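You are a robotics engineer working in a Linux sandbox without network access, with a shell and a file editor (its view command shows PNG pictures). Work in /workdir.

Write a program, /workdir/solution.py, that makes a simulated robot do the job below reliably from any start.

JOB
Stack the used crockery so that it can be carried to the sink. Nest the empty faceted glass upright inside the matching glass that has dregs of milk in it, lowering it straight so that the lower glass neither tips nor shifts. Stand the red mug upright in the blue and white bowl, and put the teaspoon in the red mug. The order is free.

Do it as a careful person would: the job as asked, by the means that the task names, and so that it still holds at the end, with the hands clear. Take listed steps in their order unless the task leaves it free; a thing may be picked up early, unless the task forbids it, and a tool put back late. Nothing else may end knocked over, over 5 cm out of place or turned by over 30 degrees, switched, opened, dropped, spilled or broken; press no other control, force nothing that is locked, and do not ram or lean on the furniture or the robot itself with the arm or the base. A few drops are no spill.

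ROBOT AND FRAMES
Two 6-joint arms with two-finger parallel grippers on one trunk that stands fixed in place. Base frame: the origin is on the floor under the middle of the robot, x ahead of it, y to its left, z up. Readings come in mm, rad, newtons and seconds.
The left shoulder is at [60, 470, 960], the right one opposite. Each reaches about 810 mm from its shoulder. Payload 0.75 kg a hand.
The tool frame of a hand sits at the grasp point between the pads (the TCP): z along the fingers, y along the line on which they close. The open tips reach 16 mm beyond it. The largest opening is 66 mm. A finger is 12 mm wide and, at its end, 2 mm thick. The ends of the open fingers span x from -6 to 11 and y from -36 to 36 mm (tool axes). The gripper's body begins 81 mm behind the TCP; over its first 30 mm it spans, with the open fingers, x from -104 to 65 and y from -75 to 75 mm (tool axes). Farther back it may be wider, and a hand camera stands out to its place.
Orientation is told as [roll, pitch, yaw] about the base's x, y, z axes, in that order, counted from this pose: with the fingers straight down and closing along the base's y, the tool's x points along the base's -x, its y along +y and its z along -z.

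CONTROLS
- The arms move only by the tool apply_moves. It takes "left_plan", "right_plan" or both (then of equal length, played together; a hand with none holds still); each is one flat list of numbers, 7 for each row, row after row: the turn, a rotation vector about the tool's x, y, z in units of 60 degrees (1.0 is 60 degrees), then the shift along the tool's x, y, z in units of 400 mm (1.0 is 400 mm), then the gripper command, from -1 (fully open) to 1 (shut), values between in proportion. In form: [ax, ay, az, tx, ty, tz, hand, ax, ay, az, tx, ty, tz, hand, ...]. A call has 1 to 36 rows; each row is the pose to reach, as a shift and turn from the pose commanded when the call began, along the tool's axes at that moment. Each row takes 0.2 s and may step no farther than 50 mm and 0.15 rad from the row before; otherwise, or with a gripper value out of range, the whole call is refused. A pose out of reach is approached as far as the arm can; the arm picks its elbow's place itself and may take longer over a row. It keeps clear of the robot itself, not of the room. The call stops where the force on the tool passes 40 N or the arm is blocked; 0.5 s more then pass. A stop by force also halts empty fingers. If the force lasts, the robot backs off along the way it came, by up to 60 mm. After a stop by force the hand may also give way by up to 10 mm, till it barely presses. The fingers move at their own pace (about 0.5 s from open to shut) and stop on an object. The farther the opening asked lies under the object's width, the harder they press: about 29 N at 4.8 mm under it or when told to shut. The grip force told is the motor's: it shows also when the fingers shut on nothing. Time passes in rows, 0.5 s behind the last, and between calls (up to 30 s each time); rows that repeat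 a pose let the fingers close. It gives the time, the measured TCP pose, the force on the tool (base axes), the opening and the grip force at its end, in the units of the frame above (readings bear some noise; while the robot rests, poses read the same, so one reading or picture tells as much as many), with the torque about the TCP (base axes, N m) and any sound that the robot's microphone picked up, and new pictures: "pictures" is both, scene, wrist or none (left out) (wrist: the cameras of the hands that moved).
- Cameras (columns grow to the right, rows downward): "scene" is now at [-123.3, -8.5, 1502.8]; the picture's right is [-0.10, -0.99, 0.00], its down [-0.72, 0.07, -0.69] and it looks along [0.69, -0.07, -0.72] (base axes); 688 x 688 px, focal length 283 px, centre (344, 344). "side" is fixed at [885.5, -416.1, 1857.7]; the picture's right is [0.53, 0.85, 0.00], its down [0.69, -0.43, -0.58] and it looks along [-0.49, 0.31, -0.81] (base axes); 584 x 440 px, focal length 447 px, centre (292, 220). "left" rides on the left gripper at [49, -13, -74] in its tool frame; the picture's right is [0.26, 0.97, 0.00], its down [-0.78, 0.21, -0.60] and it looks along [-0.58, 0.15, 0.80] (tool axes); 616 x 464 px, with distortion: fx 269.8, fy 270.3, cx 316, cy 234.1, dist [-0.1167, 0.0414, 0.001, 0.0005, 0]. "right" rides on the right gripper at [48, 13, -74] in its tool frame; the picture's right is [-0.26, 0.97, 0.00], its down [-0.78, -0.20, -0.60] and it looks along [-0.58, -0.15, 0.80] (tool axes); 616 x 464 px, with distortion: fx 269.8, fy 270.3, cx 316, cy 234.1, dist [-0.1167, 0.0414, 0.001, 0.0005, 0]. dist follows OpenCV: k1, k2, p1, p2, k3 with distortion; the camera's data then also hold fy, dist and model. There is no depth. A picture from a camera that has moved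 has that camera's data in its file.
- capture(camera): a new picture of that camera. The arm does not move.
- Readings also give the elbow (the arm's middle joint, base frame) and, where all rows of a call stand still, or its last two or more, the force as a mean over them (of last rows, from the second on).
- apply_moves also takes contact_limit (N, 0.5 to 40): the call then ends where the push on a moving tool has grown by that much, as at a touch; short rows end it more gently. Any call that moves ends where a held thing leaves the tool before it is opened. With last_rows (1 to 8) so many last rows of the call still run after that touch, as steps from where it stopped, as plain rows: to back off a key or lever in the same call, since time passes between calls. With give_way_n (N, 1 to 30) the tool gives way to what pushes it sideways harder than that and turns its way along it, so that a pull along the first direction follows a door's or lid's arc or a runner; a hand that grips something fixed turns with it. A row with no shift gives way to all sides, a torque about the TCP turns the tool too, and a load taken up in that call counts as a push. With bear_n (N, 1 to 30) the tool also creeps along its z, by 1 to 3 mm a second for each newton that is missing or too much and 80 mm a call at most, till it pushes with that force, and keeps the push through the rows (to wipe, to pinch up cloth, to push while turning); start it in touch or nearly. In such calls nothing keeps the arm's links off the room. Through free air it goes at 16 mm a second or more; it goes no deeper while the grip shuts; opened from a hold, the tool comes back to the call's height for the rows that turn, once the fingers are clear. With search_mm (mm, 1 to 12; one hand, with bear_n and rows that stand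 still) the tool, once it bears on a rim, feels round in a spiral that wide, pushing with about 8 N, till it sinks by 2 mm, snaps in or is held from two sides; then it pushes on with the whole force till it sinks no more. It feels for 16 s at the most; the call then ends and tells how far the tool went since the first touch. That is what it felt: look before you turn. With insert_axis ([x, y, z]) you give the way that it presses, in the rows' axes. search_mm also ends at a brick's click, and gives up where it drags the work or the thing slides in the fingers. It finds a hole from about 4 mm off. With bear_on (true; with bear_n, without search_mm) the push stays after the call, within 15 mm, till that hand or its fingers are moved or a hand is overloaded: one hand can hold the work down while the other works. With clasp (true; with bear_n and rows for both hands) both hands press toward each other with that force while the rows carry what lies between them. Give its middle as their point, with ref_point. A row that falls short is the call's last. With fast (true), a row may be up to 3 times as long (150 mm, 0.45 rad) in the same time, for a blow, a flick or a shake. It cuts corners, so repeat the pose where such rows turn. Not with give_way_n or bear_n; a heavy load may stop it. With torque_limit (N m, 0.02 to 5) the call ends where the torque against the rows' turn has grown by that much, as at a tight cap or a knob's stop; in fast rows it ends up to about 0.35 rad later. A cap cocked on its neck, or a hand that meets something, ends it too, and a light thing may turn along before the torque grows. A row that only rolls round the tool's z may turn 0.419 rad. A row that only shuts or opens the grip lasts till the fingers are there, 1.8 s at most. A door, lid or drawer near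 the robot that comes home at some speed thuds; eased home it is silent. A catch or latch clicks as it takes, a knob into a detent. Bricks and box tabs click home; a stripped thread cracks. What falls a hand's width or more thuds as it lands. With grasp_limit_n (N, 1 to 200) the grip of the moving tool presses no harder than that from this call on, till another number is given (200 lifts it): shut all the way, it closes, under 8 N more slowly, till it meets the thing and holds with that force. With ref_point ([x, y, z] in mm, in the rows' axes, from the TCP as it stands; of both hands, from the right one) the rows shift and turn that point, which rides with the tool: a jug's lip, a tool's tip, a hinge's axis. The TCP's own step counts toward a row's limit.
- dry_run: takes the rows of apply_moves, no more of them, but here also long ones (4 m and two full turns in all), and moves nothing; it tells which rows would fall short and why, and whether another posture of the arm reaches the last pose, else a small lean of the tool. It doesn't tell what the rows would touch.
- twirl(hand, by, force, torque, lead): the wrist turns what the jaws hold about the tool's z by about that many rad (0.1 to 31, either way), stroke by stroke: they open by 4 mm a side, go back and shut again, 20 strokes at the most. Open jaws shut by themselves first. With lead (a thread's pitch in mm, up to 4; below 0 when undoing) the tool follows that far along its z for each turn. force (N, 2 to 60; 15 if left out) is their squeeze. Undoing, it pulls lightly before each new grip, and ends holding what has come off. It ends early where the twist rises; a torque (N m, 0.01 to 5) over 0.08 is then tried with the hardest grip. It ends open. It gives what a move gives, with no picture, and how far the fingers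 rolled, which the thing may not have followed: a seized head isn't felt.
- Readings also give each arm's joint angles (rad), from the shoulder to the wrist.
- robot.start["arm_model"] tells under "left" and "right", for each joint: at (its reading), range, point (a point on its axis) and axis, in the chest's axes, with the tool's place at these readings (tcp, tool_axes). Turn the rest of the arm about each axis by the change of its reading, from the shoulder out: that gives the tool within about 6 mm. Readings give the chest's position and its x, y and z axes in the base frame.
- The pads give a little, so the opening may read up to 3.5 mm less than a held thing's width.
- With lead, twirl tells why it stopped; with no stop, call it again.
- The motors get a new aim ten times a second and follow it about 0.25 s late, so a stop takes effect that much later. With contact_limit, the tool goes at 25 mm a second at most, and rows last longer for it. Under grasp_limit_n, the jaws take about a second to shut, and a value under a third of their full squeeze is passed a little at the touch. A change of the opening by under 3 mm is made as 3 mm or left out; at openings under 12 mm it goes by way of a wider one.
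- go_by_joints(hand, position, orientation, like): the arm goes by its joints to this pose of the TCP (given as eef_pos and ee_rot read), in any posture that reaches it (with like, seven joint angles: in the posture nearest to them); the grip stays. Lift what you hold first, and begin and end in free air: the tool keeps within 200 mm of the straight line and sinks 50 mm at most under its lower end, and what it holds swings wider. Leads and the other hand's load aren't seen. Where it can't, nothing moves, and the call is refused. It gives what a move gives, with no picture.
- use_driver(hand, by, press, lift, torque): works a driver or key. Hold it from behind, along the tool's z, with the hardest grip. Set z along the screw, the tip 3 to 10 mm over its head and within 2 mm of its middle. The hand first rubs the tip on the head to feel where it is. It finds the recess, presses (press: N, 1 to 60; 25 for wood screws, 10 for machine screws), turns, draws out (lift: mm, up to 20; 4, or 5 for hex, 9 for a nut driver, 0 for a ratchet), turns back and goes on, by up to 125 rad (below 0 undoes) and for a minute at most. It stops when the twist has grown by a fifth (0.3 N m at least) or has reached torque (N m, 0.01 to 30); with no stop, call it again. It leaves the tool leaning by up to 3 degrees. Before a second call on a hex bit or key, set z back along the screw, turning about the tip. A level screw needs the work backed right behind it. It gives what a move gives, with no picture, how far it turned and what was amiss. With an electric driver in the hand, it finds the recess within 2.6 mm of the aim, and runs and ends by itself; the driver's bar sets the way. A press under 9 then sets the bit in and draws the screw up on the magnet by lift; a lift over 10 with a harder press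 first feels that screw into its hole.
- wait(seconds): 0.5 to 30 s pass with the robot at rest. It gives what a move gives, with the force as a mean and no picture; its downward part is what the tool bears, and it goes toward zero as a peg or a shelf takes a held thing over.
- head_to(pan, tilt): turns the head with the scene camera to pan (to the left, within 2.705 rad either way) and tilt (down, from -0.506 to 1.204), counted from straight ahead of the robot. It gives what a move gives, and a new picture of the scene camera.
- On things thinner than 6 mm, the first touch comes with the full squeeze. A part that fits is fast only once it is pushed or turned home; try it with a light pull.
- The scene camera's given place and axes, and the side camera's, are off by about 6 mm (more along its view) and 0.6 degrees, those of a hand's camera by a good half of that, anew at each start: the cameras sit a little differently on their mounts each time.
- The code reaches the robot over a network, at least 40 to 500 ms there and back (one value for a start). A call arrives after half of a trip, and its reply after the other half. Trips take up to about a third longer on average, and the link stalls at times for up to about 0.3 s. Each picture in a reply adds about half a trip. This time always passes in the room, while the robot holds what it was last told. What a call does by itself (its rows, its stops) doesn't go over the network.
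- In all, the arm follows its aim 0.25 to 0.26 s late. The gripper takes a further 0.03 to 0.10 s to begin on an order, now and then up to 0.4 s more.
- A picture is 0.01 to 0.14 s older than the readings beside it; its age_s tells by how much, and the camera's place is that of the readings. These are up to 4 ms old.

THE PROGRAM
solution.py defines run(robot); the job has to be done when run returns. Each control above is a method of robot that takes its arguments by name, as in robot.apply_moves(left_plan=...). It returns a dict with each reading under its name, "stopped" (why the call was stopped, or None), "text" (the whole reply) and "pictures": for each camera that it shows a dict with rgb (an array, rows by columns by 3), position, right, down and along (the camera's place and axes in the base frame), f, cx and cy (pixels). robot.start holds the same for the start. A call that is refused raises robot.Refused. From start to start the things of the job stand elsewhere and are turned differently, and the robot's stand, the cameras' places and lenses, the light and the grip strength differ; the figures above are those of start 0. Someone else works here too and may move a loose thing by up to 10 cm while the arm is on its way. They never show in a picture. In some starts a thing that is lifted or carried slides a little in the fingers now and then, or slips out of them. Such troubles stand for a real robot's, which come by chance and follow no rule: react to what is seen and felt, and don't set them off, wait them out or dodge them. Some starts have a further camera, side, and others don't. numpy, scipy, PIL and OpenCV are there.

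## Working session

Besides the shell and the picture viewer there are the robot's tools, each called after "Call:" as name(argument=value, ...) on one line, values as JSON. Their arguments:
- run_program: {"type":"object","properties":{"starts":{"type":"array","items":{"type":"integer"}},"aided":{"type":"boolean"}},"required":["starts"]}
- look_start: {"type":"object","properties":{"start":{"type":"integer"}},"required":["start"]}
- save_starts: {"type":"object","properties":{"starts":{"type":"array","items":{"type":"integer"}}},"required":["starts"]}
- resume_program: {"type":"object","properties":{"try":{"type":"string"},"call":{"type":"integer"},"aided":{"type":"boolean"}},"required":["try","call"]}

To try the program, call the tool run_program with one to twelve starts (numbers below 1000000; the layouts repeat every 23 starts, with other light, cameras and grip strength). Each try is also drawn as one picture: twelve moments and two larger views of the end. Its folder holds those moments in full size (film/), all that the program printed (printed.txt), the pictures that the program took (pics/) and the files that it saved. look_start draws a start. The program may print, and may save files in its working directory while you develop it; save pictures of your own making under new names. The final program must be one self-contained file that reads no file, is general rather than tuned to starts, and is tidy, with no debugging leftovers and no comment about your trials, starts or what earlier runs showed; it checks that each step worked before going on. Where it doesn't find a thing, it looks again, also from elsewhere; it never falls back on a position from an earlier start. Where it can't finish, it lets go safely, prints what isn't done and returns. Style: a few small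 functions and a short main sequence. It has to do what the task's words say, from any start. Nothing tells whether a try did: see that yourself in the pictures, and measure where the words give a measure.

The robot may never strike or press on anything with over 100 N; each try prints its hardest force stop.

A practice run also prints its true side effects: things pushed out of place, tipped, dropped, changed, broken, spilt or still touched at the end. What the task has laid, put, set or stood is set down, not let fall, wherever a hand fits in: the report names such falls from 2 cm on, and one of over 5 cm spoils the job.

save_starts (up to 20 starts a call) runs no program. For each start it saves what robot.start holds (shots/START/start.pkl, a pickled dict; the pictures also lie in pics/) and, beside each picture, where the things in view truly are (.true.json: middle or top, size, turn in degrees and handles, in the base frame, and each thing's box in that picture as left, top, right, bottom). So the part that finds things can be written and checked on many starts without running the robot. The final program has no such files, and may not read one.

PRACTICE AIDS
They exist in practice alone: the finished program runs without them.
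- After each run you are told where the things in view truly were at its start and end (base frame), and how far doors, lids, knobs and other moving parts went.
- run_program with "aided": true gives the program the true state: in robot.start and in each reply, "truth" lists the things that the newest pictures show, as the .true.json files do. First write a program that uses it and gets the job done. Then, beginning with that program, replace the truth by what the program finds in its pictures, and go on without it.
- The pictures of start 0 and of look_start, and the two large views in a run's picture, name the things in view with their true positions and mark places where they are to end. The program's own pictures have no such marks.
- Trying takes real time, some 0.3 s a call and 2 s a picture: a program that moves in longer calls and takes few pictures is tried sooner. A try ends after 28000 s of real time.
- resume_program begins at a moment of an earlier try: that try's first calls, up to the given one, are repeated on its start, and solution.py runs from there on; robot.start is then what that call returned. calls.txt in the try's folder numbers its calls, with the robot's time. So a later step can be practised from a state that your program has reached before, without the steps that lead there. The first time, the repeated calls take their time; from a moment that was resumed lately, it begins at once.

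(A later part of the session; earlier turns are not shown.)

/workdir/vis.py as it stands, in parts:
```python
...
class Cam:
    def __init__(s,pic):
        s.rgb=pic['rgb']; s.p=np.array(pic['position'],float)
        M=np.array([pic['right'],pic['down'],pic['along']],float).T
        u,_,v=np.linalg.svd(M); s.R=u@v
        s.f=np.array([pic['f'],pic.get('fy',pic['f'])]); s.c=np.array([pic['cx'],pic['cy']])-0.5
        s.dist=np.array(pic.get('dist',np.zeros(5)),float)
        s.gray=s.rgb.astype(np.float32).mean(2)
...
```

View /workdir/v/a.png

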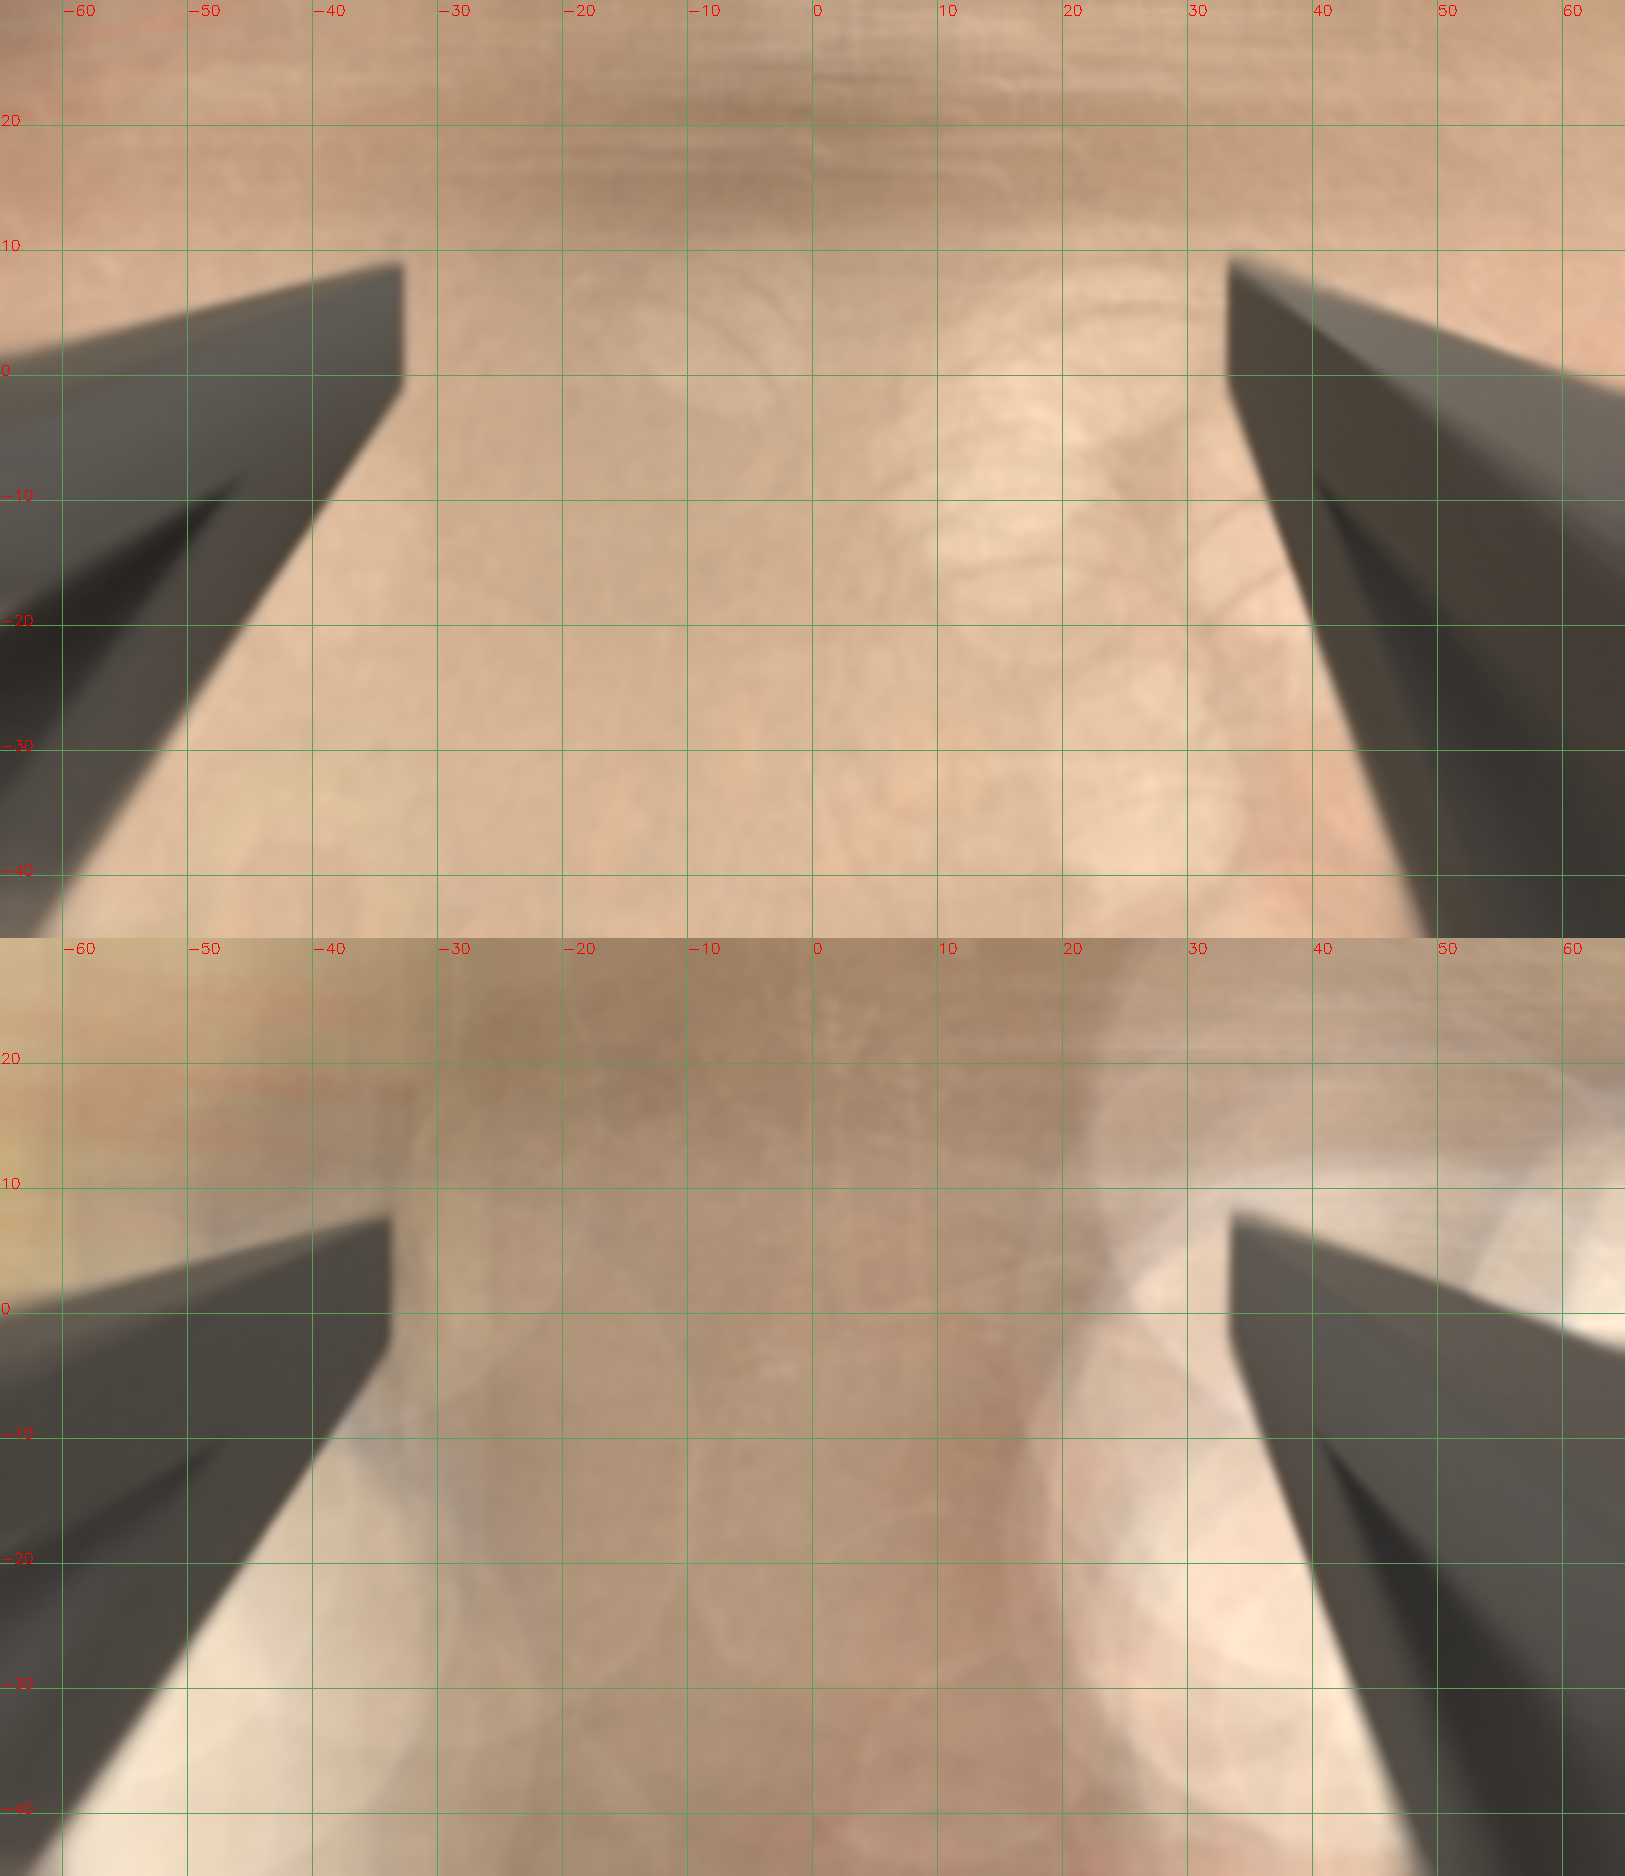

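```bash
cd /workdir; mkdir -p src; cat > src/a_geom.py <<'E'
"""Stack the used crockery: glass into glass, mug into bowl, teaspoon into mug.

The head camera finds the things roughly. Each hand then works by its own camera, whose true
pose it gets from the grain of the counter, because the arms' readings are some degrees off.
Lengths are in mm, angles in rad, and poses are 4x4 matrices in the base frame.
"""
import itertools
from dataclasses import dataclass

import cv2
import numpy as np
from scipy.optimize import least_squares
from scipy.spatial.transform import Rotation

COUNTER = 920.0
UP = np.array([0.0, 0.0, 1.0])
DEG = np.pi / 180


class Trouble(Exception):
    """A step did not work out."""


# ---------------------------------------------------------------- geometry

def pose(position=(0, 0, 0), turn=(0, 0, 0)):
    """Pose from a position and a rotation vector."""
    T = np.eye(4)
    T[:3, :3] = cv2.Rodrigues(np.array(turn, float))[0]
    T[:3, 3] = position
    return T


def turn_x(angle):
    return pose(turn=(angle, 0, 0))


def turn_y(angle):
    return pose(turn=(0, angle, 0))


def turn_z(angle):
    return pose(turn=(0, 0, angle))


def turn_of(T):
    return Rotation.from_matrix(T[:3, :3]).as_rotvec()


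def carry(T, points):
    return np.asarray(points) @ T[:3, :3].T + T[:3, 3]


def nudged(T, change):
    """T shifted by change[:3] and turned about its own origin by change[3:] (base axes)."""
    out = pose(turn=change[3:]) @ T
    out[:3, 3] = T[:3, 3] + change[:3]
    return out


def raised(T, height):
    return pose(UP * height) @ T


def difference(T, base):
    """The change that nudges base to T."""
    return np.r_[T[:3, 3] - base[:3, 3], turn_of(T @ inv(base))]


def heading(vector):
    return np.arctan2(vector[1], vector[0])


def spokes(count):
    angles = np.arange(count) * 2 * np.pi / count
    return np.stack([np.cos(angles), np.sin(angles), 0 * angles], -1)


def level_grid(middle, half, height, step):
    """Points of a level square or rectangle; rows run along x and columns along y."""
    x, y = (m + np.arange(-h, h + step / 2, step) for m, h in zip(middle, np.ones(2) * half))
    return np.stack(np.broadcast_arrays(x[:, None], y, height), -1)


inv, norm = np.linalg.inv, np.linalg.norm
FINGERS_DOWN = turn_y(np.pi)


# ---------------------------------------------------------------- arm

UPPER_ARM, FOREARM, WRIST_TO_TCP, ELBOW_OFFSET = 305.9, 300.0, 200.0, 0.1974
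JOINT_LOW = np.array([-2.0, -1.2, 0.42, -2.9, 0.2, -2.95])
JOINT_HIGH = np.array([2.0, 1.15, 2.75, 2.9, 2.12, 2.95])


def shoulder(side):
    return np.array([60.0, 470.0 if side == "left" else -470.0, 960.0])


def forward(side, joints):
    """Tool pose at six joint angles, counted as on the right arm."""
    pan, lift, elbow, roll, pitch, spin = joints
    return (pose(shoulder(side)) @ turn_z(pan) @ turn_y(lift + ELBOW_OFFSET) @ pose(UP * UPPER_ARM)
            @ turn_y(elbow - ELBOW_OFFSET) @ pose(UP * FOREARM)
            @ turn_z(roll) @ turn_y(pitch) @ turn_z(spin) @ pose(UP * WRIST_TO_TCP))


def inverse(side, T):
    """Joint angles for a tool pose; beyond its reach the arm comes out straight."""
    wrist = carry(T, -UP * WRIST_TO_TCP) - shoulder(side)
    cosine = (wrist @ wrist - UPPER_ARM ** 2 - FOREARM ** 2) / (2 * UPPER_ARM * FOREARM)
    bend = np.arccos(np.clip(cosine, -1, 1))
    lift = (np.arctan2(norm(wrist[:2]), wrist[2])
            - np.arctan2(FOREARM * np.sin(bend), UPPER_ARM + FOREARM * np.cos(bend)))
    M = (turn_z(heading(wrist)) @ turn_y(lift + bend)).T @ T
    return np.array([heading(wrist), lift - ELBOW_OFFSET, bend + ELBOW_OFFSET,
                     np.arctan2(M[1, 2], M[0, 2]), np.arccos(np.clip(M[2, 2], -1, 1)),
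                     np.arctan2(M[2, 1], -M[2, 0])])


def joint_room(side, T):
    """How far the tightest joint stays from the end of its working range at this pose."""
    joints = inverse(side, T)
    return min((joints - JOINT_LOW).min(), (JOINT_HIGH - joints).min())
E
cat > src/b_view.py <<'E'


# ---------------------------------------------------------------- pictures

class View:
    """A picture and the pose of the camera that took it."""

    def __init__(self, picture):
        self.rgb = picture["rgb"].astype(np.float32)
        self.tone = np.log(self.rgb + 10)
        self.focal = np.array([picture["f"], picture.get("fy", picture["f"])])
        self.centre = np.array([picture["cx"], picture["cy"]]) - 0.5
        self.dist = picture.get("dist", np.zeros(5))
        self.camera = pose(picture["position"])
        axes = np.array([picture["right"], picture["down"], picture["along"]]).T
        self.camera[:3, :3] = Rotation.from_matrix(axes).as_matrix()
        self.clear = np.ones(self.rgb.shape[:2], np.float32)

    def pixels(self, points):
        x, y, z = np.moveaxis(carry(inv(self.camera), points).astype(np.float32), -1, 0)
        x, y = x / np.maximum(z, 1), y / np.maximum(z, 1)
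        k1, k2, p1, p2, k3 = self.dist
        r2 = np.minimum(x * x + y * y, 4)
        gain = 1 + r2 * (k1 + r2 * (k2 + r2 * k3)) + 2 * (p1 * y + p2 * x)
        return np.stack([x * gain + p2 * r2, y * gain + p1 * r2], -1) * self.focal + self.centre

    def sample(self, image, points):
        """The image's values where these points (at least a 2-D array of them) appear."""
        pixels = self.pixels(points).astype(np.float32)
        flat = pixels.reshape(-1, pixels.shape[-2], 2)
        values = [cv2.remap(image, flat[i:i + 30000], None, cv2.INTER_LINEAR)
                  for i in range(0, len(flat), 30000)]
        return np.concatenate(values).reshape(pixels.shape[:-1] + image.shape[2:])


def finger_points(gap, slack=0.0, step=6.0):
    """Corners of cuts through both fingers in the tool frame: (finger, cut, corner, xyz)."""
    back = np.arange(-slack, 72, step)
    cuts = [[(3.5 + sx * (5 + 0.35 * b + slack), gap / 2 + dy, 16 - b)
             for sx in (-1, 1) for dy in (-slack, 3 + 0.5 * b + slack)] for b in back]
    return np.array([cuts, np.multiply(cuts, (1, -1, 1))])


class HandView(View):
    """A hand camera's picture. Its error is how far the tool truly is from where it was read."""

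    def __init__(self, picture, read_mount, true_mount, gap, error):
        super().__init__(picture)
        self.read = self.camera @ inv(read_mount)
        self.mount = true_mount
        self.settle(error)
        for finger in finger_points(gap, slack=1.5):
            for near, far in zip(finger, finger[1:]):
                outline = self.pixels(carry(self.tool, np.r_[near, far])).astype(np.int32)
                cv2.fillConvexPoly(self.clear, cv2.convexHull(outline), 0)

    def settle(self, error):
        self.error = error
        self.tool = nudged(self.read, error)
        self.camera = self.tool @ self.mount


def calibrate_mount(pictures, mount):
    """The camera's true pose on the hand, from the outline of the wide open fingertips."""
    corners = np.array([(-11.9, 36.5, -12.4), (-1.5, 33.2, 16), (8.8, 33.2, 16), (9, 34.5, 16),
                        (12.2, 46.6, -5.2)])
    edges = [(corners[0], corners[1], (-1, -1, 0)), (corners[1], corners[2], (0, -1, 0)),
             (corners[3], corners[4], (1, 0, 0))]
    outline = np.array([[(a + (b - a) * t + np.multiply(out, s)) * (1, side, 1)
                         for a, b, out in edges for t in np.linspace(0.1, 0.9, 8) for side in (1, -1)]
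                        for s in (-0.6, 0.6)])
    views = [View(picture) for picture in pictures]
    for view in views:
        view.camera = mount
    best = np.zeros(3)
    for step, count in ((1.0, 11), (0.25, 5)):
        shifts = best + step * np.array(list(itertools.product(range(-count, count + 1), repeat=3)))
        score = 0
        for view in views:
            inside, outside = view.sample(view.tone, outline[:, None] - shifts[:, None])
            score = score + np.minimum(norm(outside - inside, axis=-1), 0.4).mean(1)
        best = shifts[np.argmax(score)]
    return pose(best) @ mount


def grain(view, points):
    """The counter's fine grain at a grid of points, and where it can be seen."""
    grey = view.sample(view.tone.mean(2), points)
    detail = cv2.GaussianBlur(grey, (0, 0), 0.8) - cv2.GaussianBlur(grey, (0, 0), 3.0)
    seen = view.sample(view.clear, points) > 0.99
    return np.clip(detail, -0.08, 0.08), cv2.erode(seen.astype(np.uint8), np.ones((7, 7)))


def match_grain(a, b, reach, patch=13):
    """Spots of the counter that both views show, as rays in the frames of their cameras."""
    middle = (a.camera[:3, 3] + b.camera[:3, 3]) / 2
    step = max(a.camera[2, 3] - COUNTER, b.camera[2, 3] - COUNTER) / a.focal[0]
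    points = level_grid(middle, 300 * step, COUNTER, step)
    (first, first_seen), (second, second_seen) = grain(a, points), grain(b, points)
    usable = cv2.erode(first_seen & second_seen, np.ones((2 * patch + 1,) * 2))
    wide = patch + int(reach / step)
    pairs = []
    for i, j in itertools.product(range(wide, len(points) - wide, 22), repeat=2):
        if not usable[i, j]:
            continue
        fit = cv2.matchTemplate(second[i - wide:i + wide + 1, j - wide:j + wide + 1],
                                first[i - patch:i + patch + 1, j - patch:j + patch + 1],
                                cv2.TM_CCOEFF_NORMED)
        u, v = np.unravel_index(fit.argmax(), fit.shape)
        if fit[u, v] > 0.45 and 0 < min(u, v) and max(u, v) < len(fit) - 1:
            shift = np.array([u + peak_offset(*fit[u - 1:u + 2, v]), v + peak_offset(*fit[u, v - 1:v + 2])])
            pairs.append((points[i, j], points[i, j] + np.r_[shift - wide + patch, 0] * step))
    if len(pairs) < 12:
        return None
    pairs = np.array(pairs)
    _, good = cv2.findHomography(pairs[:, 0, :2].copy(), pairs[:, 1, :2].copy(), cv2.RANSAC, 0.8 * step)
    if good is None or good.sum() < 12:
        return None
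    pairs = pairs[good.ravel() > 0]
    return carry(inv(a.camera), pairs[:, 0]), carry(inv(b.camera), pairs[:, 1])


def peak_offset(before, peak, after):
    return 0.5 * (before - after) / np.minimum(before - 2 * peak + after, -1e-6)


class Survey:
    """One hand's pictures, adjusted together so that they agree on the level counter."""

    def __init__(self):
        self.views, self.matches = [], {}

    def add(self, view):
        """Take in a view; tells whether it could be tied to an earlier one."""
        apart = [norm(difference(view.read, old.read) * (1, 1, 1, 60, 60, 60)) for old in self.views]
        order = [i for i in np.argsort(apart) if apart[i] < 350]
        partners = order[:2] + [i for i in order[2:] if apart[i] > 50][:1]
        new = len(self.views)
        self.views.append(view)
        for reach in (22, 5):
            for old in partners:
                rays = match_grain(self.views[old], view, reach)
                if rays is not None:
                    self.matches[old, new] = rays
            self.adjust()
        return any(new in pair for pair in self.matches)

    def misfit(self, i, j, error_i, error_j):
        """Weighted misfit of two views: of their shared spots, and of the drift between them."""
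        a, b = self.views[i], self.views[j]
        parts = []
        if j == i + 1:
            move = difference(b.read, a.read)
            drift = 0.15 + 0.006 * norm(move[:3]) + 1.5 * norm(move[3:])
            parts.append((error_j - error_i) / np.repeat([drift, drift * 0.6 * DEG], 3))
        if (i, j) in self.matches:
            rays, seen = self.matches[i, j]
            camera = nudged(a.read, error_i) @ a.mount
            rays = rays @ camera[:3, :3].T
            spots = camera[:3, 3] + rays * (COUNTER - camera[2, 3]) / rays[:, 2:]
            spots = carry(inv(nudged(b.read, error_j) @ b.mount), spots)
            off = (spots[:, :2] / spots[:, 2:] - seen[:, :2] / seen[:, 2:]) * b.focal
            parts.append(off.ravel())
        return np.concatenate(parts)

    def adjust(self):
        count = len(self.views)
        pairs = set(self.matches) | {(i, i + 1) for i in range(count - 1)}
        prior = np.tile(np.repeat([3.0, 4 * DEG], 3), count) ** -2 / count
        errors = np.concatenate([view.error for view in self.views])
        probes = np.diag(np.tile(np.repeat([1e-2, 1e-4], 3), 2))
        for _ in range(3):
            normal, pull = np.diag(prior), prior * errors
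            for i, j in pairs:
                own = np.r_[6 * i:6 * i + 6, 6 * j:6 * j + 6]
                off = self.misfit(i, j, *errors[own].reshape(2, 6))
                slope = np.array([(self.misfit(i, j, *(errors[own] + probe).reshape(2, 6)) - off)
                                  / probe.sum() for probe in probes])
                normal[np.ix_(own, own)] += slope @ slope.T
                pull[own] += slope @ off
            errors = errors - np.linalg.solve(normal, pull)
        for view, error in zip(self.views, errors.reshape(-1, 6)):
            view.settle(error)
E
cat > build.sh <<'E'
#!/bin/bash
cd /workdir; cat src/[a-z]_*.py > core.py
E
chmod +x build.sh; ./build.sh; cat > t6.py <<'E'
import pickle,time
from core import *
np.set_printoptions(suppress=True,precision=2,linewidth=200)
def read_pose(r,h):
    T=pose(r[h+'_eef_pos']);T[:3,:3]=Rotation.from_euler('xyz',r[h+'_ee_rot']).as_matrix();return T@FINGERS_DOWN
d=pickle.load(open('shots/2/start.pkl','rb'))
m=inv(read_pose(d,'right'))@View(d['pictures']['right']).camera
L=pickle.load(open('runs/003_start2/log.pkl','rb'))
for l in L[:13:2]:
    t=time.time();print((calibrate_mount([l[-1]['pictures']['right']],m)-m)[:3,3],time.time()-t)
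tm=calibrate_mount([l[-1]['pictures']['right'] for l in L[:2]],m)
S=Survey();e=np.zeros(6);ims=[]
for l in L:
    t=time.time()
    v=HandView(l[-1]['pictures']['right'],m,tm,66,e);ok=S.add(v);e=v.error
    print(ok,e[:3],e[3:]/DEG,[len(r[0]) for k,r in S.matches.items() if k[1]==len(S.views)-1],round(time.time()-t,2))
print([np.sqrt(np.mean(S.misfit(i,j,S.views[i].error,S.views[j].error)**2)).round(2).item() for i,j in S.matches])
for v in S.views: print(v.error[:3],v.error[3:]/DEG)
cv2.imwrite('v/a.png',(v.rgb*(2-v.clear[...,None])*1.3).clip(0,255)[:,:,::-1].astype(np.uint8))
E
python3 t6.py
```

```text
[ 0.5 -0.5  1.5] 0.13293075561523438
[ 1.25 -0.25  1.25] 0.07527637481689453
[ 0.5  -0.5   1.25] 0.07263946533203125
[ 1.  -0.5  1. ] 0.0793309211730957
[ 0.5 -0.5  1.5] 0.07790875434875488
[1.5  0.25 0.  ] 0.07705473899841309
[ 0.75 -0.5   1.  ] 0.07513904571533203
False [0. 0. 0.] [0. 0. 0.] [] 0.0
True [ 0.   -0.01  0.26] [-1.19  0.9   0.3 ] [105] 0.17
True [ 0.05 -0.03 -0.39] [-1.28  0.91  2.49] [107, 92] 0.32
True [-0.34 -0.02 -0.34] [-1.31  1.12  3.25] [117, 112, 90] 0.48
True [ 0.04  0.06 -0.33] [-1.38  0.96  3.49] [148, 102, 112] 0.53
True [-0.04  0.01 -1.5 ] [-2.23  0.49  3.68] [96, 93, 71] 0.5
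True [-0.4   0.66 -0.39] [-2.38  0.55  3.2 ] [63, 47, 53] 0.49
True [-0.53  0.54 -1.25] [-3.77 -0.95  2.65] [49, 32, 25] 0.52
True [-0.48  0.58 -1.24] [-3.74 -0.99  2.43] [121, 34, 26] 0.53
True [-0.46  0.57 -1.68] [-3.82 -0.98  2.75] [142, 97, 33] 0.57
True [-1.02  0.83 -0.74] [-3.79  0.93  2.71] [58, 27, 44] 0.51
True [-1.31  0.72  0.37] [-1.9   1.63  3.42] [47, 93, 85] 0.56
True [-1.17 -0.27 -0.02] [-0.87  1.35  3.46] [37, 36, 16] 0.54
[0.12, 0.15, 0.13, 0.14, 0.12, 0.1, 0.14, 0.12, 0.12, 0.24, 0.13, 0.2, 0.2, 0.23, 0.28, 0.17, 0.21, 0.23, 0.12, 0.12, 0.3, 0.09, 0.18, 0.08, 0.13, 0.13, 0.1, 0.17, 0.09, 0.13, 0.11, 0.12, 0.13]
[ 0.75 -0.44 -0.3 ] [-1.6   0.94  3.28]
[ 0.58 -0.69 -0.25] [-1.64  0.94  3.44]
[ 0.6  -0.22 -0.46] [-1.56  0.96  3.39]
[ 0.29 -0.48 -0.18] [-1.48  1.15  3.47]
[ 0.6  -0.48 -0.65] [-1.55  0.93  3.49]
[ 0.53 -0.54 -1.51] [-2.34  0.47  3.68]
[ 0.22  0.35 -0.47] [-2.5   0.63  3.26]
[-0.13  0.41 -1.31] [-3.85 -0.95  2.73]
[-0.19  0.51 -1.47] [-3.81 -0.99  2.5 ]
[-0.15  0.5  -1.67] [-3.86 -0.97  2.82]
[-0.76  0.67 -0.48] [-3.81  0.95  2.72]
[-1.22  0.69  0.46] [-1.91  1.63  3.41]
[-1.17 -0.27 -0.02] [-0.87  1.35  3.46]
```

View /workdir/v/a.png

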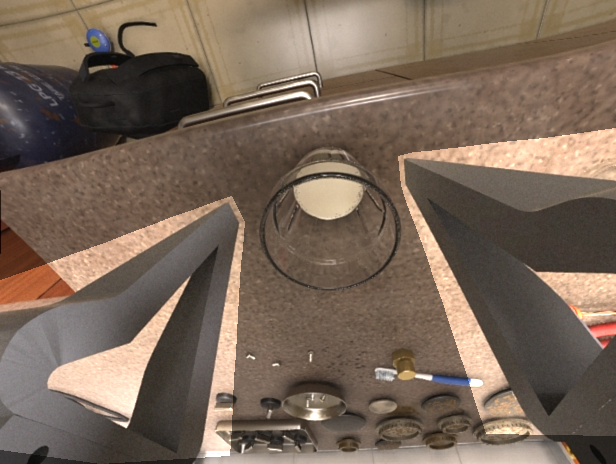

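```bash
cd /workdir
python3 - <<'E'
s=open('/workdir/src/b_view.py').read()
s=s.replace("""    cuts = [[(3.5 + sx * (5 + 0.35 * b + slack), gap / 2 + dy, 16 - b)
             for sx in (-1, 1) for dy in (-slack, 3 + 0.5 * b + slack)] for b in back]
""","""    cuts = [[(3.5 + edge * (5 + flare * b + slack), gap / 2 + thick * b + out, 16 - b)
             for flare, thick, out in ((0.36, 0.08, -slack), (0.2, 0.5, 2 + slack))
             for edge in (-1, 1)] for b in back]
""")
open('/workdir/src/b_view.py','w').write(s)
E
cat > src/c_hand.py <<'E'


# ---------------------------------------------------------------- hands

WIDE_OPEN = 66.0


class Hand:
    """One arm. Its moves take true poses and allow for the slack that friction gives the joints."""

    def __init__(self, robot, side):
        self.robot, self.side, self.reply = robot, side, robot.start
        self.aim, self.opening = self.read, WIDE_OPEN
        self.sag = np.array([0.0, 0.014, -0.002, 0.0, 0.003, 0.0])
        self.error = np.zeros(6)
        self.survey = Survey()
        self.read_mount = inv(self.read) @ View(robot.start["pictures"][side]).camera
        self.mount = None

    @property
    def read(self):
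        T = pose(self.reply[self.side + "_eef_pos"])
        T[:3, :3] = Rotation.from_euler("xyz", self.reply[self.side + "_ee_rot"]).as_matrix()
        return T @ FINGERS_DOWN

    @property
    def tool(self):
        return nudged(self.read, self.error)

    @property
    def gap(self):
        return self.reply[self.side + "_finger_gap"]

    def send(self, aims, **options):
        for first in range(0, len(aims), 36):
            rows = [inv(self.aim) @ aim for aim in aims[first:first + 36]]
            plan = [np.r_[turn_of(row) / (60 * DEG), row[:3, 3] / 400, 1 - 2 * self.opening / WIDE_OPEN]
                    for row in rows]
            self.reply = self.robot.apply_moves(
                **{self.side + "_plan": np.ravel(plan).tolist()}, pictures="none", **options)
            self.aim = self.aim @ rows[-1]
            if self.reply["stopped"]:
                print("STOP", self.reply["stopped"], self.reply["text"][:400])

    def follow(self, path, **options):
        """Go through these joint angles, aiming each joint ahead by as much as it will trail."""
        start = last = inverse(self.side, self.read)
        lag, aims = last - inverse(self.side, self.aim), []
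        for joints in path:
            weight = np.array([0, 0.015 * joints[1], 0, 0, 0, 0])
            slack = np.array([0.002, 0.015, 0.006, 0.0025, 0.0035, 0.003]) + weight
            middle = self.sag + weight
            lag = np.clip(lag - 20 * (joints - last), middle - slack, middle + slack)
            aims += [forward(self.side, q - lag) for q in ([joints] if aims else [last, joints])]
            last = joints
        self.send(aims + aims[-1:], **options)
        reached = inverse(self.side, self.read)
        self.sag += 0.5 * (abs(reached - start) > 0.003) * np.clip(reached - last, -0.01, 0.01)

    def swing(self, target):
        """Move with all joints turning evenly."""
        target = nudged(target, -self.error)
        start, end = inverse(self.side, self.read), inverse(self.side, target)
        count = int(max(abs(end - start).sum() / 0.14, norm((target - self.read)[:3, 3]) / 25)) + 1
        self.follow(np.linspace(start, end, count + 1)[1:])

    def slide(self, target, step=15.0, **options):
        """Move in a straight line, by so many mm a row."""
        change = difference(nudged(target, -self.error), self.read)
        count = int(max(norm(change[:3]) / step, norm(change[3:]) / 0.08)) + 1
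        self.follow([inverse(self.side, nudged(self.read, change * share))
                     for share in np.linspace(0, 1, count + 1)[1:]], **options)

    def grip(self, opening, **options):
        self.opening = opening
        self.send([self.aim] * 3, **options)

    def look(self):
        """Take a picture and learn from it where the hand truly is."""
        self.reply = self.robot.capture(camera=self.side)
        picture = self.reply["pictures"][self.side]
        if self.mount is None:
            self.mount = calibrate_mount([picture, self.robot.start["pictures"][self.side]], self.read_mount)
        view = HandView(picture, self.read_mount, self.mount, self.gap, self.error)
        self.survey.add(view)
        self.error = view.error
        return view


def rim_pinch(radius, lean, azimuth, facing, tilt, depth, back=9.0):
    """Tool pose that pinches a wall, in the frame of the rim's middle."""
    return (turn_z(azimuth) @ pose((radius, 0, 0)) @ turn_y(lean) @ pose(-UP * depth)
            @ turn_z(facing * np.pi / 2) @ FINGERS_DOWN @ turn_y(tilt) @ pose((-3.5, 0, back - 16)))
E
./build.sh
cat > harness.py <<'E'
import pickle,sys,numpy as np,traceback
np.set_printoptions(suppress=True,precision=1,linewidth=200)
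import core
class Wrap:
    def __init__(s,robot):
        s._r=robot;s.log=[('start',{},robot.start)];s.start=robot.start;s.Refused=robot.Refused;s.views=[];s.last=robot.start
    def __getattr__(s,n):
        f=getattr(s._r,n)
        def g(**k):
            r=f(**k);s.log.append((n,{a:b for a,b in k.items() if 'plan' not in a},r));s.last=r;return r
        return g
    def truth(s,name):
        for _,_,r in s.log[::-1]:
            t=[t for t in r.get('truth',[]) if t['name']==name]
            if t: return sorted(t,key=lambda t:-t['centre'][1])
def wrap(fn):
    def run(robot):
        w=Wrap(robot);look=core.Hand.look
        def look2(self,*a,**k):
            v=look(self,*a,**k);w.views.append((self.side,len(w.log)-1,v,v.error.copy(),self.gap,self.read_mount));return v
        core.Hand.look=look2
        try: fn(w)
        finally:
            pickle.dump({'log':w.log,'views':[dict(side=s,i=i,error=v.error,error0=e,mount=v.mount,gap=g,read_mount=m) for s,i,v,e,g,m in w.views]},open('log.pkl','wb'))
    return run
def load(run):
    D=pickle.load(open(f'/workdir/runs/{run}/log.pkl','rb'));V=[]
    for d in D['views']:
        r=D['log'][d['i']][2]
        v=core.HandView(r['pictures'][d['side']],d['read_mount'],d['mount'],d['gap'],d['error'])
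        v.reply=r;v.side=d['side'];v.i=d['i'];v.gap=d['gap'];v.error0=d['error0'];V.append(v)
    return D['log'],V
def sheet(ims,path='/workdir/v/a.png',n=3,size=None):
    import cv2
    ims=[np.ascontiguousarray(np.clip(i,0,255).astype(np.uint8)) for i in ims]
    size=size or ims[0].shape[1::-1]
    ims=[cv2.resize(i,size,interpolation=cv2.INTER_AREA if i.shape[1]>size[0] else cv2.INTER_CUBIC) for i in ims]
    while len(ims)%n: ims.append(ims[0]*0)
    cv2.imwrite(path,np.vstack([np.hstack(ims[i:i+n]) for i in range(0,len(ims),n)])[:,:,::-1])
def label(im,t):
    import cv2
    im=np.ascontiguousarray(np.clip(im,0,255).astype(np.uint8));cv2.putText(im,str(t),(8,24),0,.8,(255,255,0),2);return im
E
cat > lv.py <<'E'
import sys
from harness import *
log,V=load(sys.argv[1]);idx=[int(a) for a in sys.argv[2:]] or range(len(V))
sheet([label(V[k].rgb*1.3,k) for k in idx],n=3 if len(idx)<10 else 4,size=(616,464) if len(idx)<10 else (462,348))
E
cat > solution.py <<'E'
import sys; sys.path.insert(0,'/workdir')
from harness import *
from core import *
def trial(robot,hand,name,top,radius,lean,cfgs):
    for daz,facing,tilt,depth,back in cfgs:
        t=robot.truth(name)[0]
        c=np.array(t['centre'],float);c[2]=top
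        if name=='mug': c[:2]-=19*np.array([np.cos(t['yaw']*DEG),np.sin(t['yaw']*DEG)])
        az=heading(shoulder(hand.side)-c)+daz*DEG
        G=pose(c)@rim_pinch(radius,lean,az,facing,tilt*DEG,depth,back)
        print(name,daz,facing,tilt,depth,back,'room',round(joint_room(hand.side,raised(G,60)),2),inverse(hand.side,G),'before',t['centre'],t['yaw'],t['tilt'])
        if joint_room(hand.side,raised(G,60))<0: continue
        hand.swing(raised(G,100) if joint_room(hand.side,raised(G,100))>0 else raised(G,70));hand.look()
        hand.slide(pose((0,15,50))@G);hand.look()
        hand.opening=30
        hand.slide(raised(G,35));hand.slide(G,8)
        hand.grip(0);hand.look();t=robot.truth(name)[0];print('  shut',hand.gap,hand.reply[hand.side+'_gripper_force'],t['centre'],t['yaw'],t['tilt'],'view',len(robot.views)-1)
        hand.slide(raised(G,50),10);hand.look();t=robot.truth(name)[0];print('  lifted',hand.gap,t['centre'],t['yaw'],t['tilt'],difference(hand.tool,raised(G,50))*[1,1,1,57,57,57])
        hand.slide(raised(G,1),8);hand.grip(30);hand.slide(raised(G,70));hand.grip(66);hand.look()
    hand.swing(pose(shoulder(hand.side)+(240,0,200))@FINGERS_DOWN)
@wrap
def run(robot):
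    trial(robot,Hand(robot,'right'),'faceted glass',1010,40.5,0.03,[(0,1,0,9,9),(0,-1,0,9,9),(-70,1,25,9,9),(70,-1,-25,9,9),(70,1,-25,9,9),(-70,1,45,7,13),(-70,-1,-45,7,13)])
    trial(robot,Hand(robot,'left'),'mug',1015,37,0,[(60,1,0,11,11),(90,1,-30,10,11),(90,1,-45,8,14),(90,1,-60,7,16),(70,-1,45,8,14)])
E
python3 - <<'E'
from core import *
np.set_printoptions(suppress=True,precision=2)
c=np.array([485,-198,1010.])
for daz in (-70,0,70):
  for f in (1,-1):
    for tilt in (-25,25):
        G=pose(c)@rim_pinch(40,0,heading(shoulder('right')-c)+daz*DEG,f,tilt*DEG,9)
        print(daz,f,tilt,inverse('right',G),round(joint_room('right',raised(G,60)),2),'x',G[:3,0],'z',G[:3,2])
E
```

```text
-70 1 -25 [ 0.69  0.99  0.2  -0.14  2.37  2.83] -0.34 x [ 0.55  0.72 -0.42] z [-0.26 -0.34 -0.91]
-70 1 25 [0.59 0.18 1.59 0.17 0.97 2.74] 0.17 x [0.55 0.72 0.42] z [ 0.26  0.34 -0.91]
-70 -1 -25 [ 0.59  0.19  1.55  0.16  0.98 -0.39] 0.94 x [-0.55 -0.72 -0.42] z [ 0.26  0.34 -0.91]
-70 -1 25 [ 0.69  1.    0.2  -0.14  2.37 -0.31] -0.33 x [-0.55 -0.72  0.42] z [-0.26 -0.34 -0.91]
0 1 -25 [ 0.75  0.4   1.24 -0.43  1.58  1.76] 0.36 x [-0.49  0.76 -0.42] z [ 0.23 -0.36 -0.91]
0 1 25 [0.38 0.41 1.24 0.43 1.58 1.36] 0.36 x [-0.49  0.76  0.42] z [-0.23  0.36 -0.91]
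0 -1 -25 [ 0.39  0.4   1.24  0.43  1.58 -1.76] 0.36 x [ 0.49 -0.76 -0.42] z [-0.23  0.36 -0.91]
0 -1 25 [ 0.76  0.41  1.24 -0.43  1.58 -1.36] 0.36 x [ 0.49 -0.76  0.42] z [ 0.23 -0.36 -0.91]
70 1 -25 [ 0.55  0.19  1.55 -0.16  0.98  0.39] 0.94 x [-0.88 -0.2  -0.42] z [ 0.41  0.09 -0.91]
70 1 25 [0.45 1.   0.2  0.14 2.37 0.31] -0.33 x [-0.88 -0.2   0.42] z [-0.41 -0.09 -0.91]
70 -1 -25 [ 0.45  0.99  0.2   0.14  2.37 -2.83] -0.34 x [ 0.88  0.2  -0.42] z [-0.41 -0.09 -0.91]
70 -1 25 [ 0.55  0.18  1.59 -0.17  0.97 -2.74] 0.17 x [0.88 0.2  0.42] z [ 0.41  0.09 -0.91]
```

```bash
cd /workdir; sed -i 's/(70,-1,-25,9,9)/(70,-1,25,9,9)/; s/(60,1,0,11,11)/(70,1,0,11,11)/' solution.py
```

```text
(no output)
```

Call:
run_program(starts=[2], aided=true)

```text
start 2: the program crashed; ended at 7 s after 2 calls; force stops 0; side effects: none; picture: runs/006_start2/film.png
truly, at the start (base frame, mm): faceted glass middle [485.0, -198.0, 965.0], turned -20.0 degrees; faceted glass middle [435.0, -442.0, 965.0], turned 76.0 degrees; mug middle [422.0, 134.0, 967.0], turned 160.0 degrees; cereal bowl middle [436.0, 358.0, 954.0], turned -169.0 degrees; teaspoon middle [409.0, -57.0, 927.0], turned -55.0 degrees; black probe middle [645.0, 428.0, 926.0], turned -90.0 degrees; red probe middle [670.0, 428.0, 926.0], turned -90.0 degrees
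truly, at the end (base frame, mm): faceted glass middle [485.0, -198.0, 965.0], turned -20.0 degrees; faceted glass middle [435.0, -442.0, 965.0], turned 76.0 degrees; mug middle [422.0, 134.0, 967.0], turned 160.0 degrees; cereal bowl middle [436.0, 358.0, 954.0], turned -169.0 degrees; teaspoon middle [409.0, -57.0, 927.0], turned -55.0 degrees; cross-head screwdriver middle [650.0, -170.0, 934.0], turned 86.0 degrees; pliers middle [721.0, -152.0, 928.0], turned -81.0 degrees; blanking cap middle [720.0, -380.0, 944.0], turned -90.0 degrees; gas union middle [720.0, -380.0, 935.0], turned -90.0 degrees; spanner middle [675.0, 60.0, 924.0], turned -107.0 degrees; detail brush middle [790.0, -335.0, 928.0], turned -114.0 degrees; wire brush middle [798.0, -80.0, 940.0], turned -79.0 degrees; hob screw middle [690.0, -510.0, 928.0], turned -90.0 degrees; black probe middle [645.0, 428.0, 926.0], turned -90.0 degrees; red probe middle [670.0, 428.0, 926.0], turned -90.0 degrees
faceted glass 0 1 0 9 9 room 0.42 [0.6 0.3 1.3 0.  1.5 1.6] before [485.0, -198.0, 965.0] -20.0 0
Traceback (most recent call last):
  File "/workdir/harness.py", line 22, in run
    try: fn(w)
         ~~^^^
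  File "solution.py", line 23, in run
    trial(robot,Hand(robot,'right'),'faceted glass',1010,40.5,0.03,[(0,1,0,9,9),(0,-1,0,9,9),(-70,1,25,9,9),(70,-1,25,9,9),(70,1,-25,9,9),(-70,1,45,7,13),(-70,-1,-45,7,13)])
    ~~~~~^^^^^^^^^^^^^^^^^^^^^^^^^^^^^^^^^^^^^^^^^^^^^^^^^^^^^^^^^^^^^^^^^^^^^^^^^^^^^^^^^^^^^^^^^^^^^^^^^^^^^^^^^^^^^^^^^^^^^^^^^^^^^^^^^^^^^^^^^^^^^^^^^^^^^^^^^^^^^^^^^^^^
  File "solution.py", line 13, in trial
    hand.swing(raised(G,100) if joint_room(hand.side,raised(G,100))>0 else raised(G,70));hand.look()
                                                                                         ~~~~~~~~~^^
  File "/workdir/harness.py", line 20, in look2
    v=look(self,*a,**k);w.views.append((self.side,len(w.log)-1,v,v.error.copy(),self.gap,self.read_mount));return v
  File "/workdir/core.py", line 392, in look
    view = HandView(picture, self.read_mount, self.mount, self.gap, self.error)
                                                          ^^^^^^^^
  File "/workdir/core.py", line 340, in gap
    return self.reply[self.side + "_finger_gap"]
           ~~~~~~~~~~^^^^^^^^^^^^^^^^^^^^^^^^^^^
KeyError: 'right_finger_gap'
```

```bash
cd /workdir; python3 - <<'E'
s=open('/workdir/src/c_hand.py').read()
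s=s.replace("""        self.reply = self.robot.capture(camera=self.side)
        picture = self.reply["pictures"][self.side]
""","""        picture = self.robot.capture(camera=self.side)["pictures"][self.side]
""")
open('/workdir/src/c_hand.py','w').write(s)
E
./build.sh
```

```text
(no output)
```

Call:
run_program(starts=[2], aided=true)

```text
start 2: the program ran to its end; ended at 347 s after 185 calls; force stops 0; side effects: none; picture: runs/007_start2/film.png
truly, at the start (base frame, mm): faceted glass middle [485.0, -198.0, 965.0], turned -20.0 degrees; faceted glass middle [435.0, -442.0, 965.0], turned 76.0 degrees; mug middle [422.0, 134.0, 967.0], turned 160.0 degrees; cereal bowl middle [436.0, 358.0, 954.0], turned -169.0 degrees; teaspoon middle [409.0, -57.0, 927.0], turned -55.0 degrees; black probe middle [645.0, 428.0, 926.0], turned -90.0 degrees; red probe middle [670.0, 428.0, 926.0], turned -90.0 degrees
truly, at the end (base frame, mm): faceted glass middle [519.0, -180.0, 965.0], turned -28.0 degrees; faceted glass middle [435.0, -442.0, 965.0], turned 76.0 degrees; mug middle [428.0, 111.0, 967.0], turned 168.0 degrees; cereal bowl middle [436.0, 358.0, 954.0], turned -169.0 degrees; teaspoon middle [409.0, -57.0, 927.0], turned -55.0 degrees; black probe middle [645.0, 428.0, 926.0], turned -90.0 degrees; red probe middle [670.0, 428.0, 926.0], turned -90.0 degrees
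truly, parts that move: tool drawer slides from 0 (shut) to 420 (open) mm: 0 at the start, 0 to 0 on the way, 0 at the end
.6] before [487.0, -201.0, 965.0] -28.0 0
  shut 2.5 32.9 [488.0, -202.0, 965.0] -29.0 1 view 7
  lifted 2.5 [488.0, -202.0, 1012.0] -31.0 1 [ 0.3  0.2 -3.1 -0.4  0.4 -0.3]
faceted glass -70 1 25 9 9 room 0.16 [0.6 0.2 1.6 0.1 1.  2.8] before [489.0, -201.0, 965.0] -31.0 0
  shut 4.5 32.6 [489.0, -203.0, 966.0] -34.0 2 view 12
  lifted 4.5 [490.0, -205.0, 1012.0] -35.0 2 [-0.4 -1.3 -4.7 -0.5  0.5 -0.1]
faceted glass 70 -1 25 9 9 room 0.16 [ 0.5  0.2  1.6 -0.1  1.  -2.8] before [492.0, -203.0, 965.0] -35.0 0
  shut 3.6 33.3 [491.0, -205.0, 966.0] -33.0 3 view 17
  lifted 3.6 [490.0, -206.0, 1011.0] -33.0 3 [-1.4 -2.2 -5.6 -0.5  0.3  0. ]
faceted glass 70 1 -25 9 9 room 0.95 [ 0.5  0.2  1.5 -0.1  1.   0.4] before [491.0, -202.0, 965.0] -33.0 0
  shut 3.4 33.2 [493.0, -202.0, 967.0] -37.0 4 view 22
  lifted 3.4 [491.0, -201.0, 1013.0] -37.0 4 [-1.   0.3 -5.1 -0.4  0.5 -0.1]
faceted glass -70 1 45 7 13 room 0.41 [0.5 0.1 1.9 0.5 0.5 2.4] before [493.0, -197.0, 965.0] -37.0 0
  shut 7.3 33.2 [492.0, -201.0, 967.0] -44.0 4 view 27
  lifted 4.5 [500.0, -193.0, 1006.0] -34.0 11 [ 0.4 -1.1 -7.2 -0.5  0.7 -0.4]
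faceted glass -70 -1 -45 7 13 room 0.5 [ 0.6  0.1  1.8  0.5  0.5 -0.7] before [507.0, -182.0, 965.0] -31.0 0
  shut 3.6 33.2 [511.0, -184.0, 969.0] -32.0 9 view 32
  lifted 3.6 [510.0, -183.0, 1014.0] -32.0 8 [-1.8 -0.3 -5.8 -0.8  1.  -0.5]
mug 70 1 0 11 11 room 0.23 [-0.8  0.5  1.  -0.   1.6  0.3] before [422.0, 134.0, 967.0] 160.0 0
  shut 5.0 32.9 [422.0, 134.0, 968.0] 160.0 0 view 37
  lifted 5.0 [421.0, 135.0, 1007.0] 158.0 2 [ 0.6  1.1 -7.1  0.7  0.5 -0.4]
mug 90 1 -30 10 11 room 0.85 [-0.8  0.2  1.6  0.1  0.9 -0.1] before [419.0, 132.0, 967.0] 159.0 0
  shut 5.6 33.4 [417.0, 132.0, 968.0] 162.0 0 view 42
  lifted 5.6 [415.0, 129.0, 1008.0] 161.0 1 [-1.  -1.  -9.4  0.6  1.  -0.7]
mug 90 1 -45 8 14 room 0.44 [-0.8  0.1  1.8  0.2  0.5 -0.2] before [417.0, 130.0, 967.0] 163.0 0
  shut 7.0 32.9 [416.0, 130.0, 968.0] 166.0 1 view 47
  lifted 6.7 [415.0, 127.0, 1006.0] 164.0 1 [-0.7 -1.3 -9.6  0.3  1.4 -0.6]
mug 90 1 -60 7 16 room 0.04 [-0.9  0.1  2.   1.3  0.1 -1.4] before [418.0, 128.0, 967.0] 164.0 0
  shut 9.2 32.5 [415.0, 130.0, 968.0] 173.0 3 view 52
  lifted 6.7 [422.0, 125.0, 999.0] 164.0 6 [ -0.9   1.  -12.7   0.8   1.3   0.2]
mug 70 -1 45 8 14 room 0.42 [-0.7  0.1  1.8 -0.5  0.5 -2.4] before [426.0, 118.0, 967.0] 163.0 0
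  shut 8.4 33.0 [427.0, 120.0, 968.0] 171.0 2 view 57
  lifted 7.6 [423.0, 115.0, 1006.0] 166.0 4 [-1.8 -0.4 -9.4  0.5  0.9 -0.6]
```

```bash
cd /workdir; head -5 runs/007_start2/printed.txt; python3 lv.py 007_start2 3 8 13 18 23 28 35 36 38 43 48 58
```

```text
faceted glass 0 1 0 9 9 room 0.42 [0.6 0.3 1.3 0.  1.5 1.6] before [485.0, -198.0, 965.0] -20.0 0
  shut 3.1 33.6 [487.0, -201.0, 966.0] -26.0 1 view 2
  lifted 3.1 [488.0, -202.0, 1011.0] -29.0 1 [ 0.2 -0.2 -5.7 -0.1  0.3 -1.1]
faceted glass 0 -1 0 9 9 room 0.42 [ 0.6  0.3  1.3 -0.   1.5 -1.6] before [487.0, -201.0, 965.0] -28.0 0
  shut 2.5 32.9 [488.0, -202.0, 965.0] -29.0 1 view 7
```

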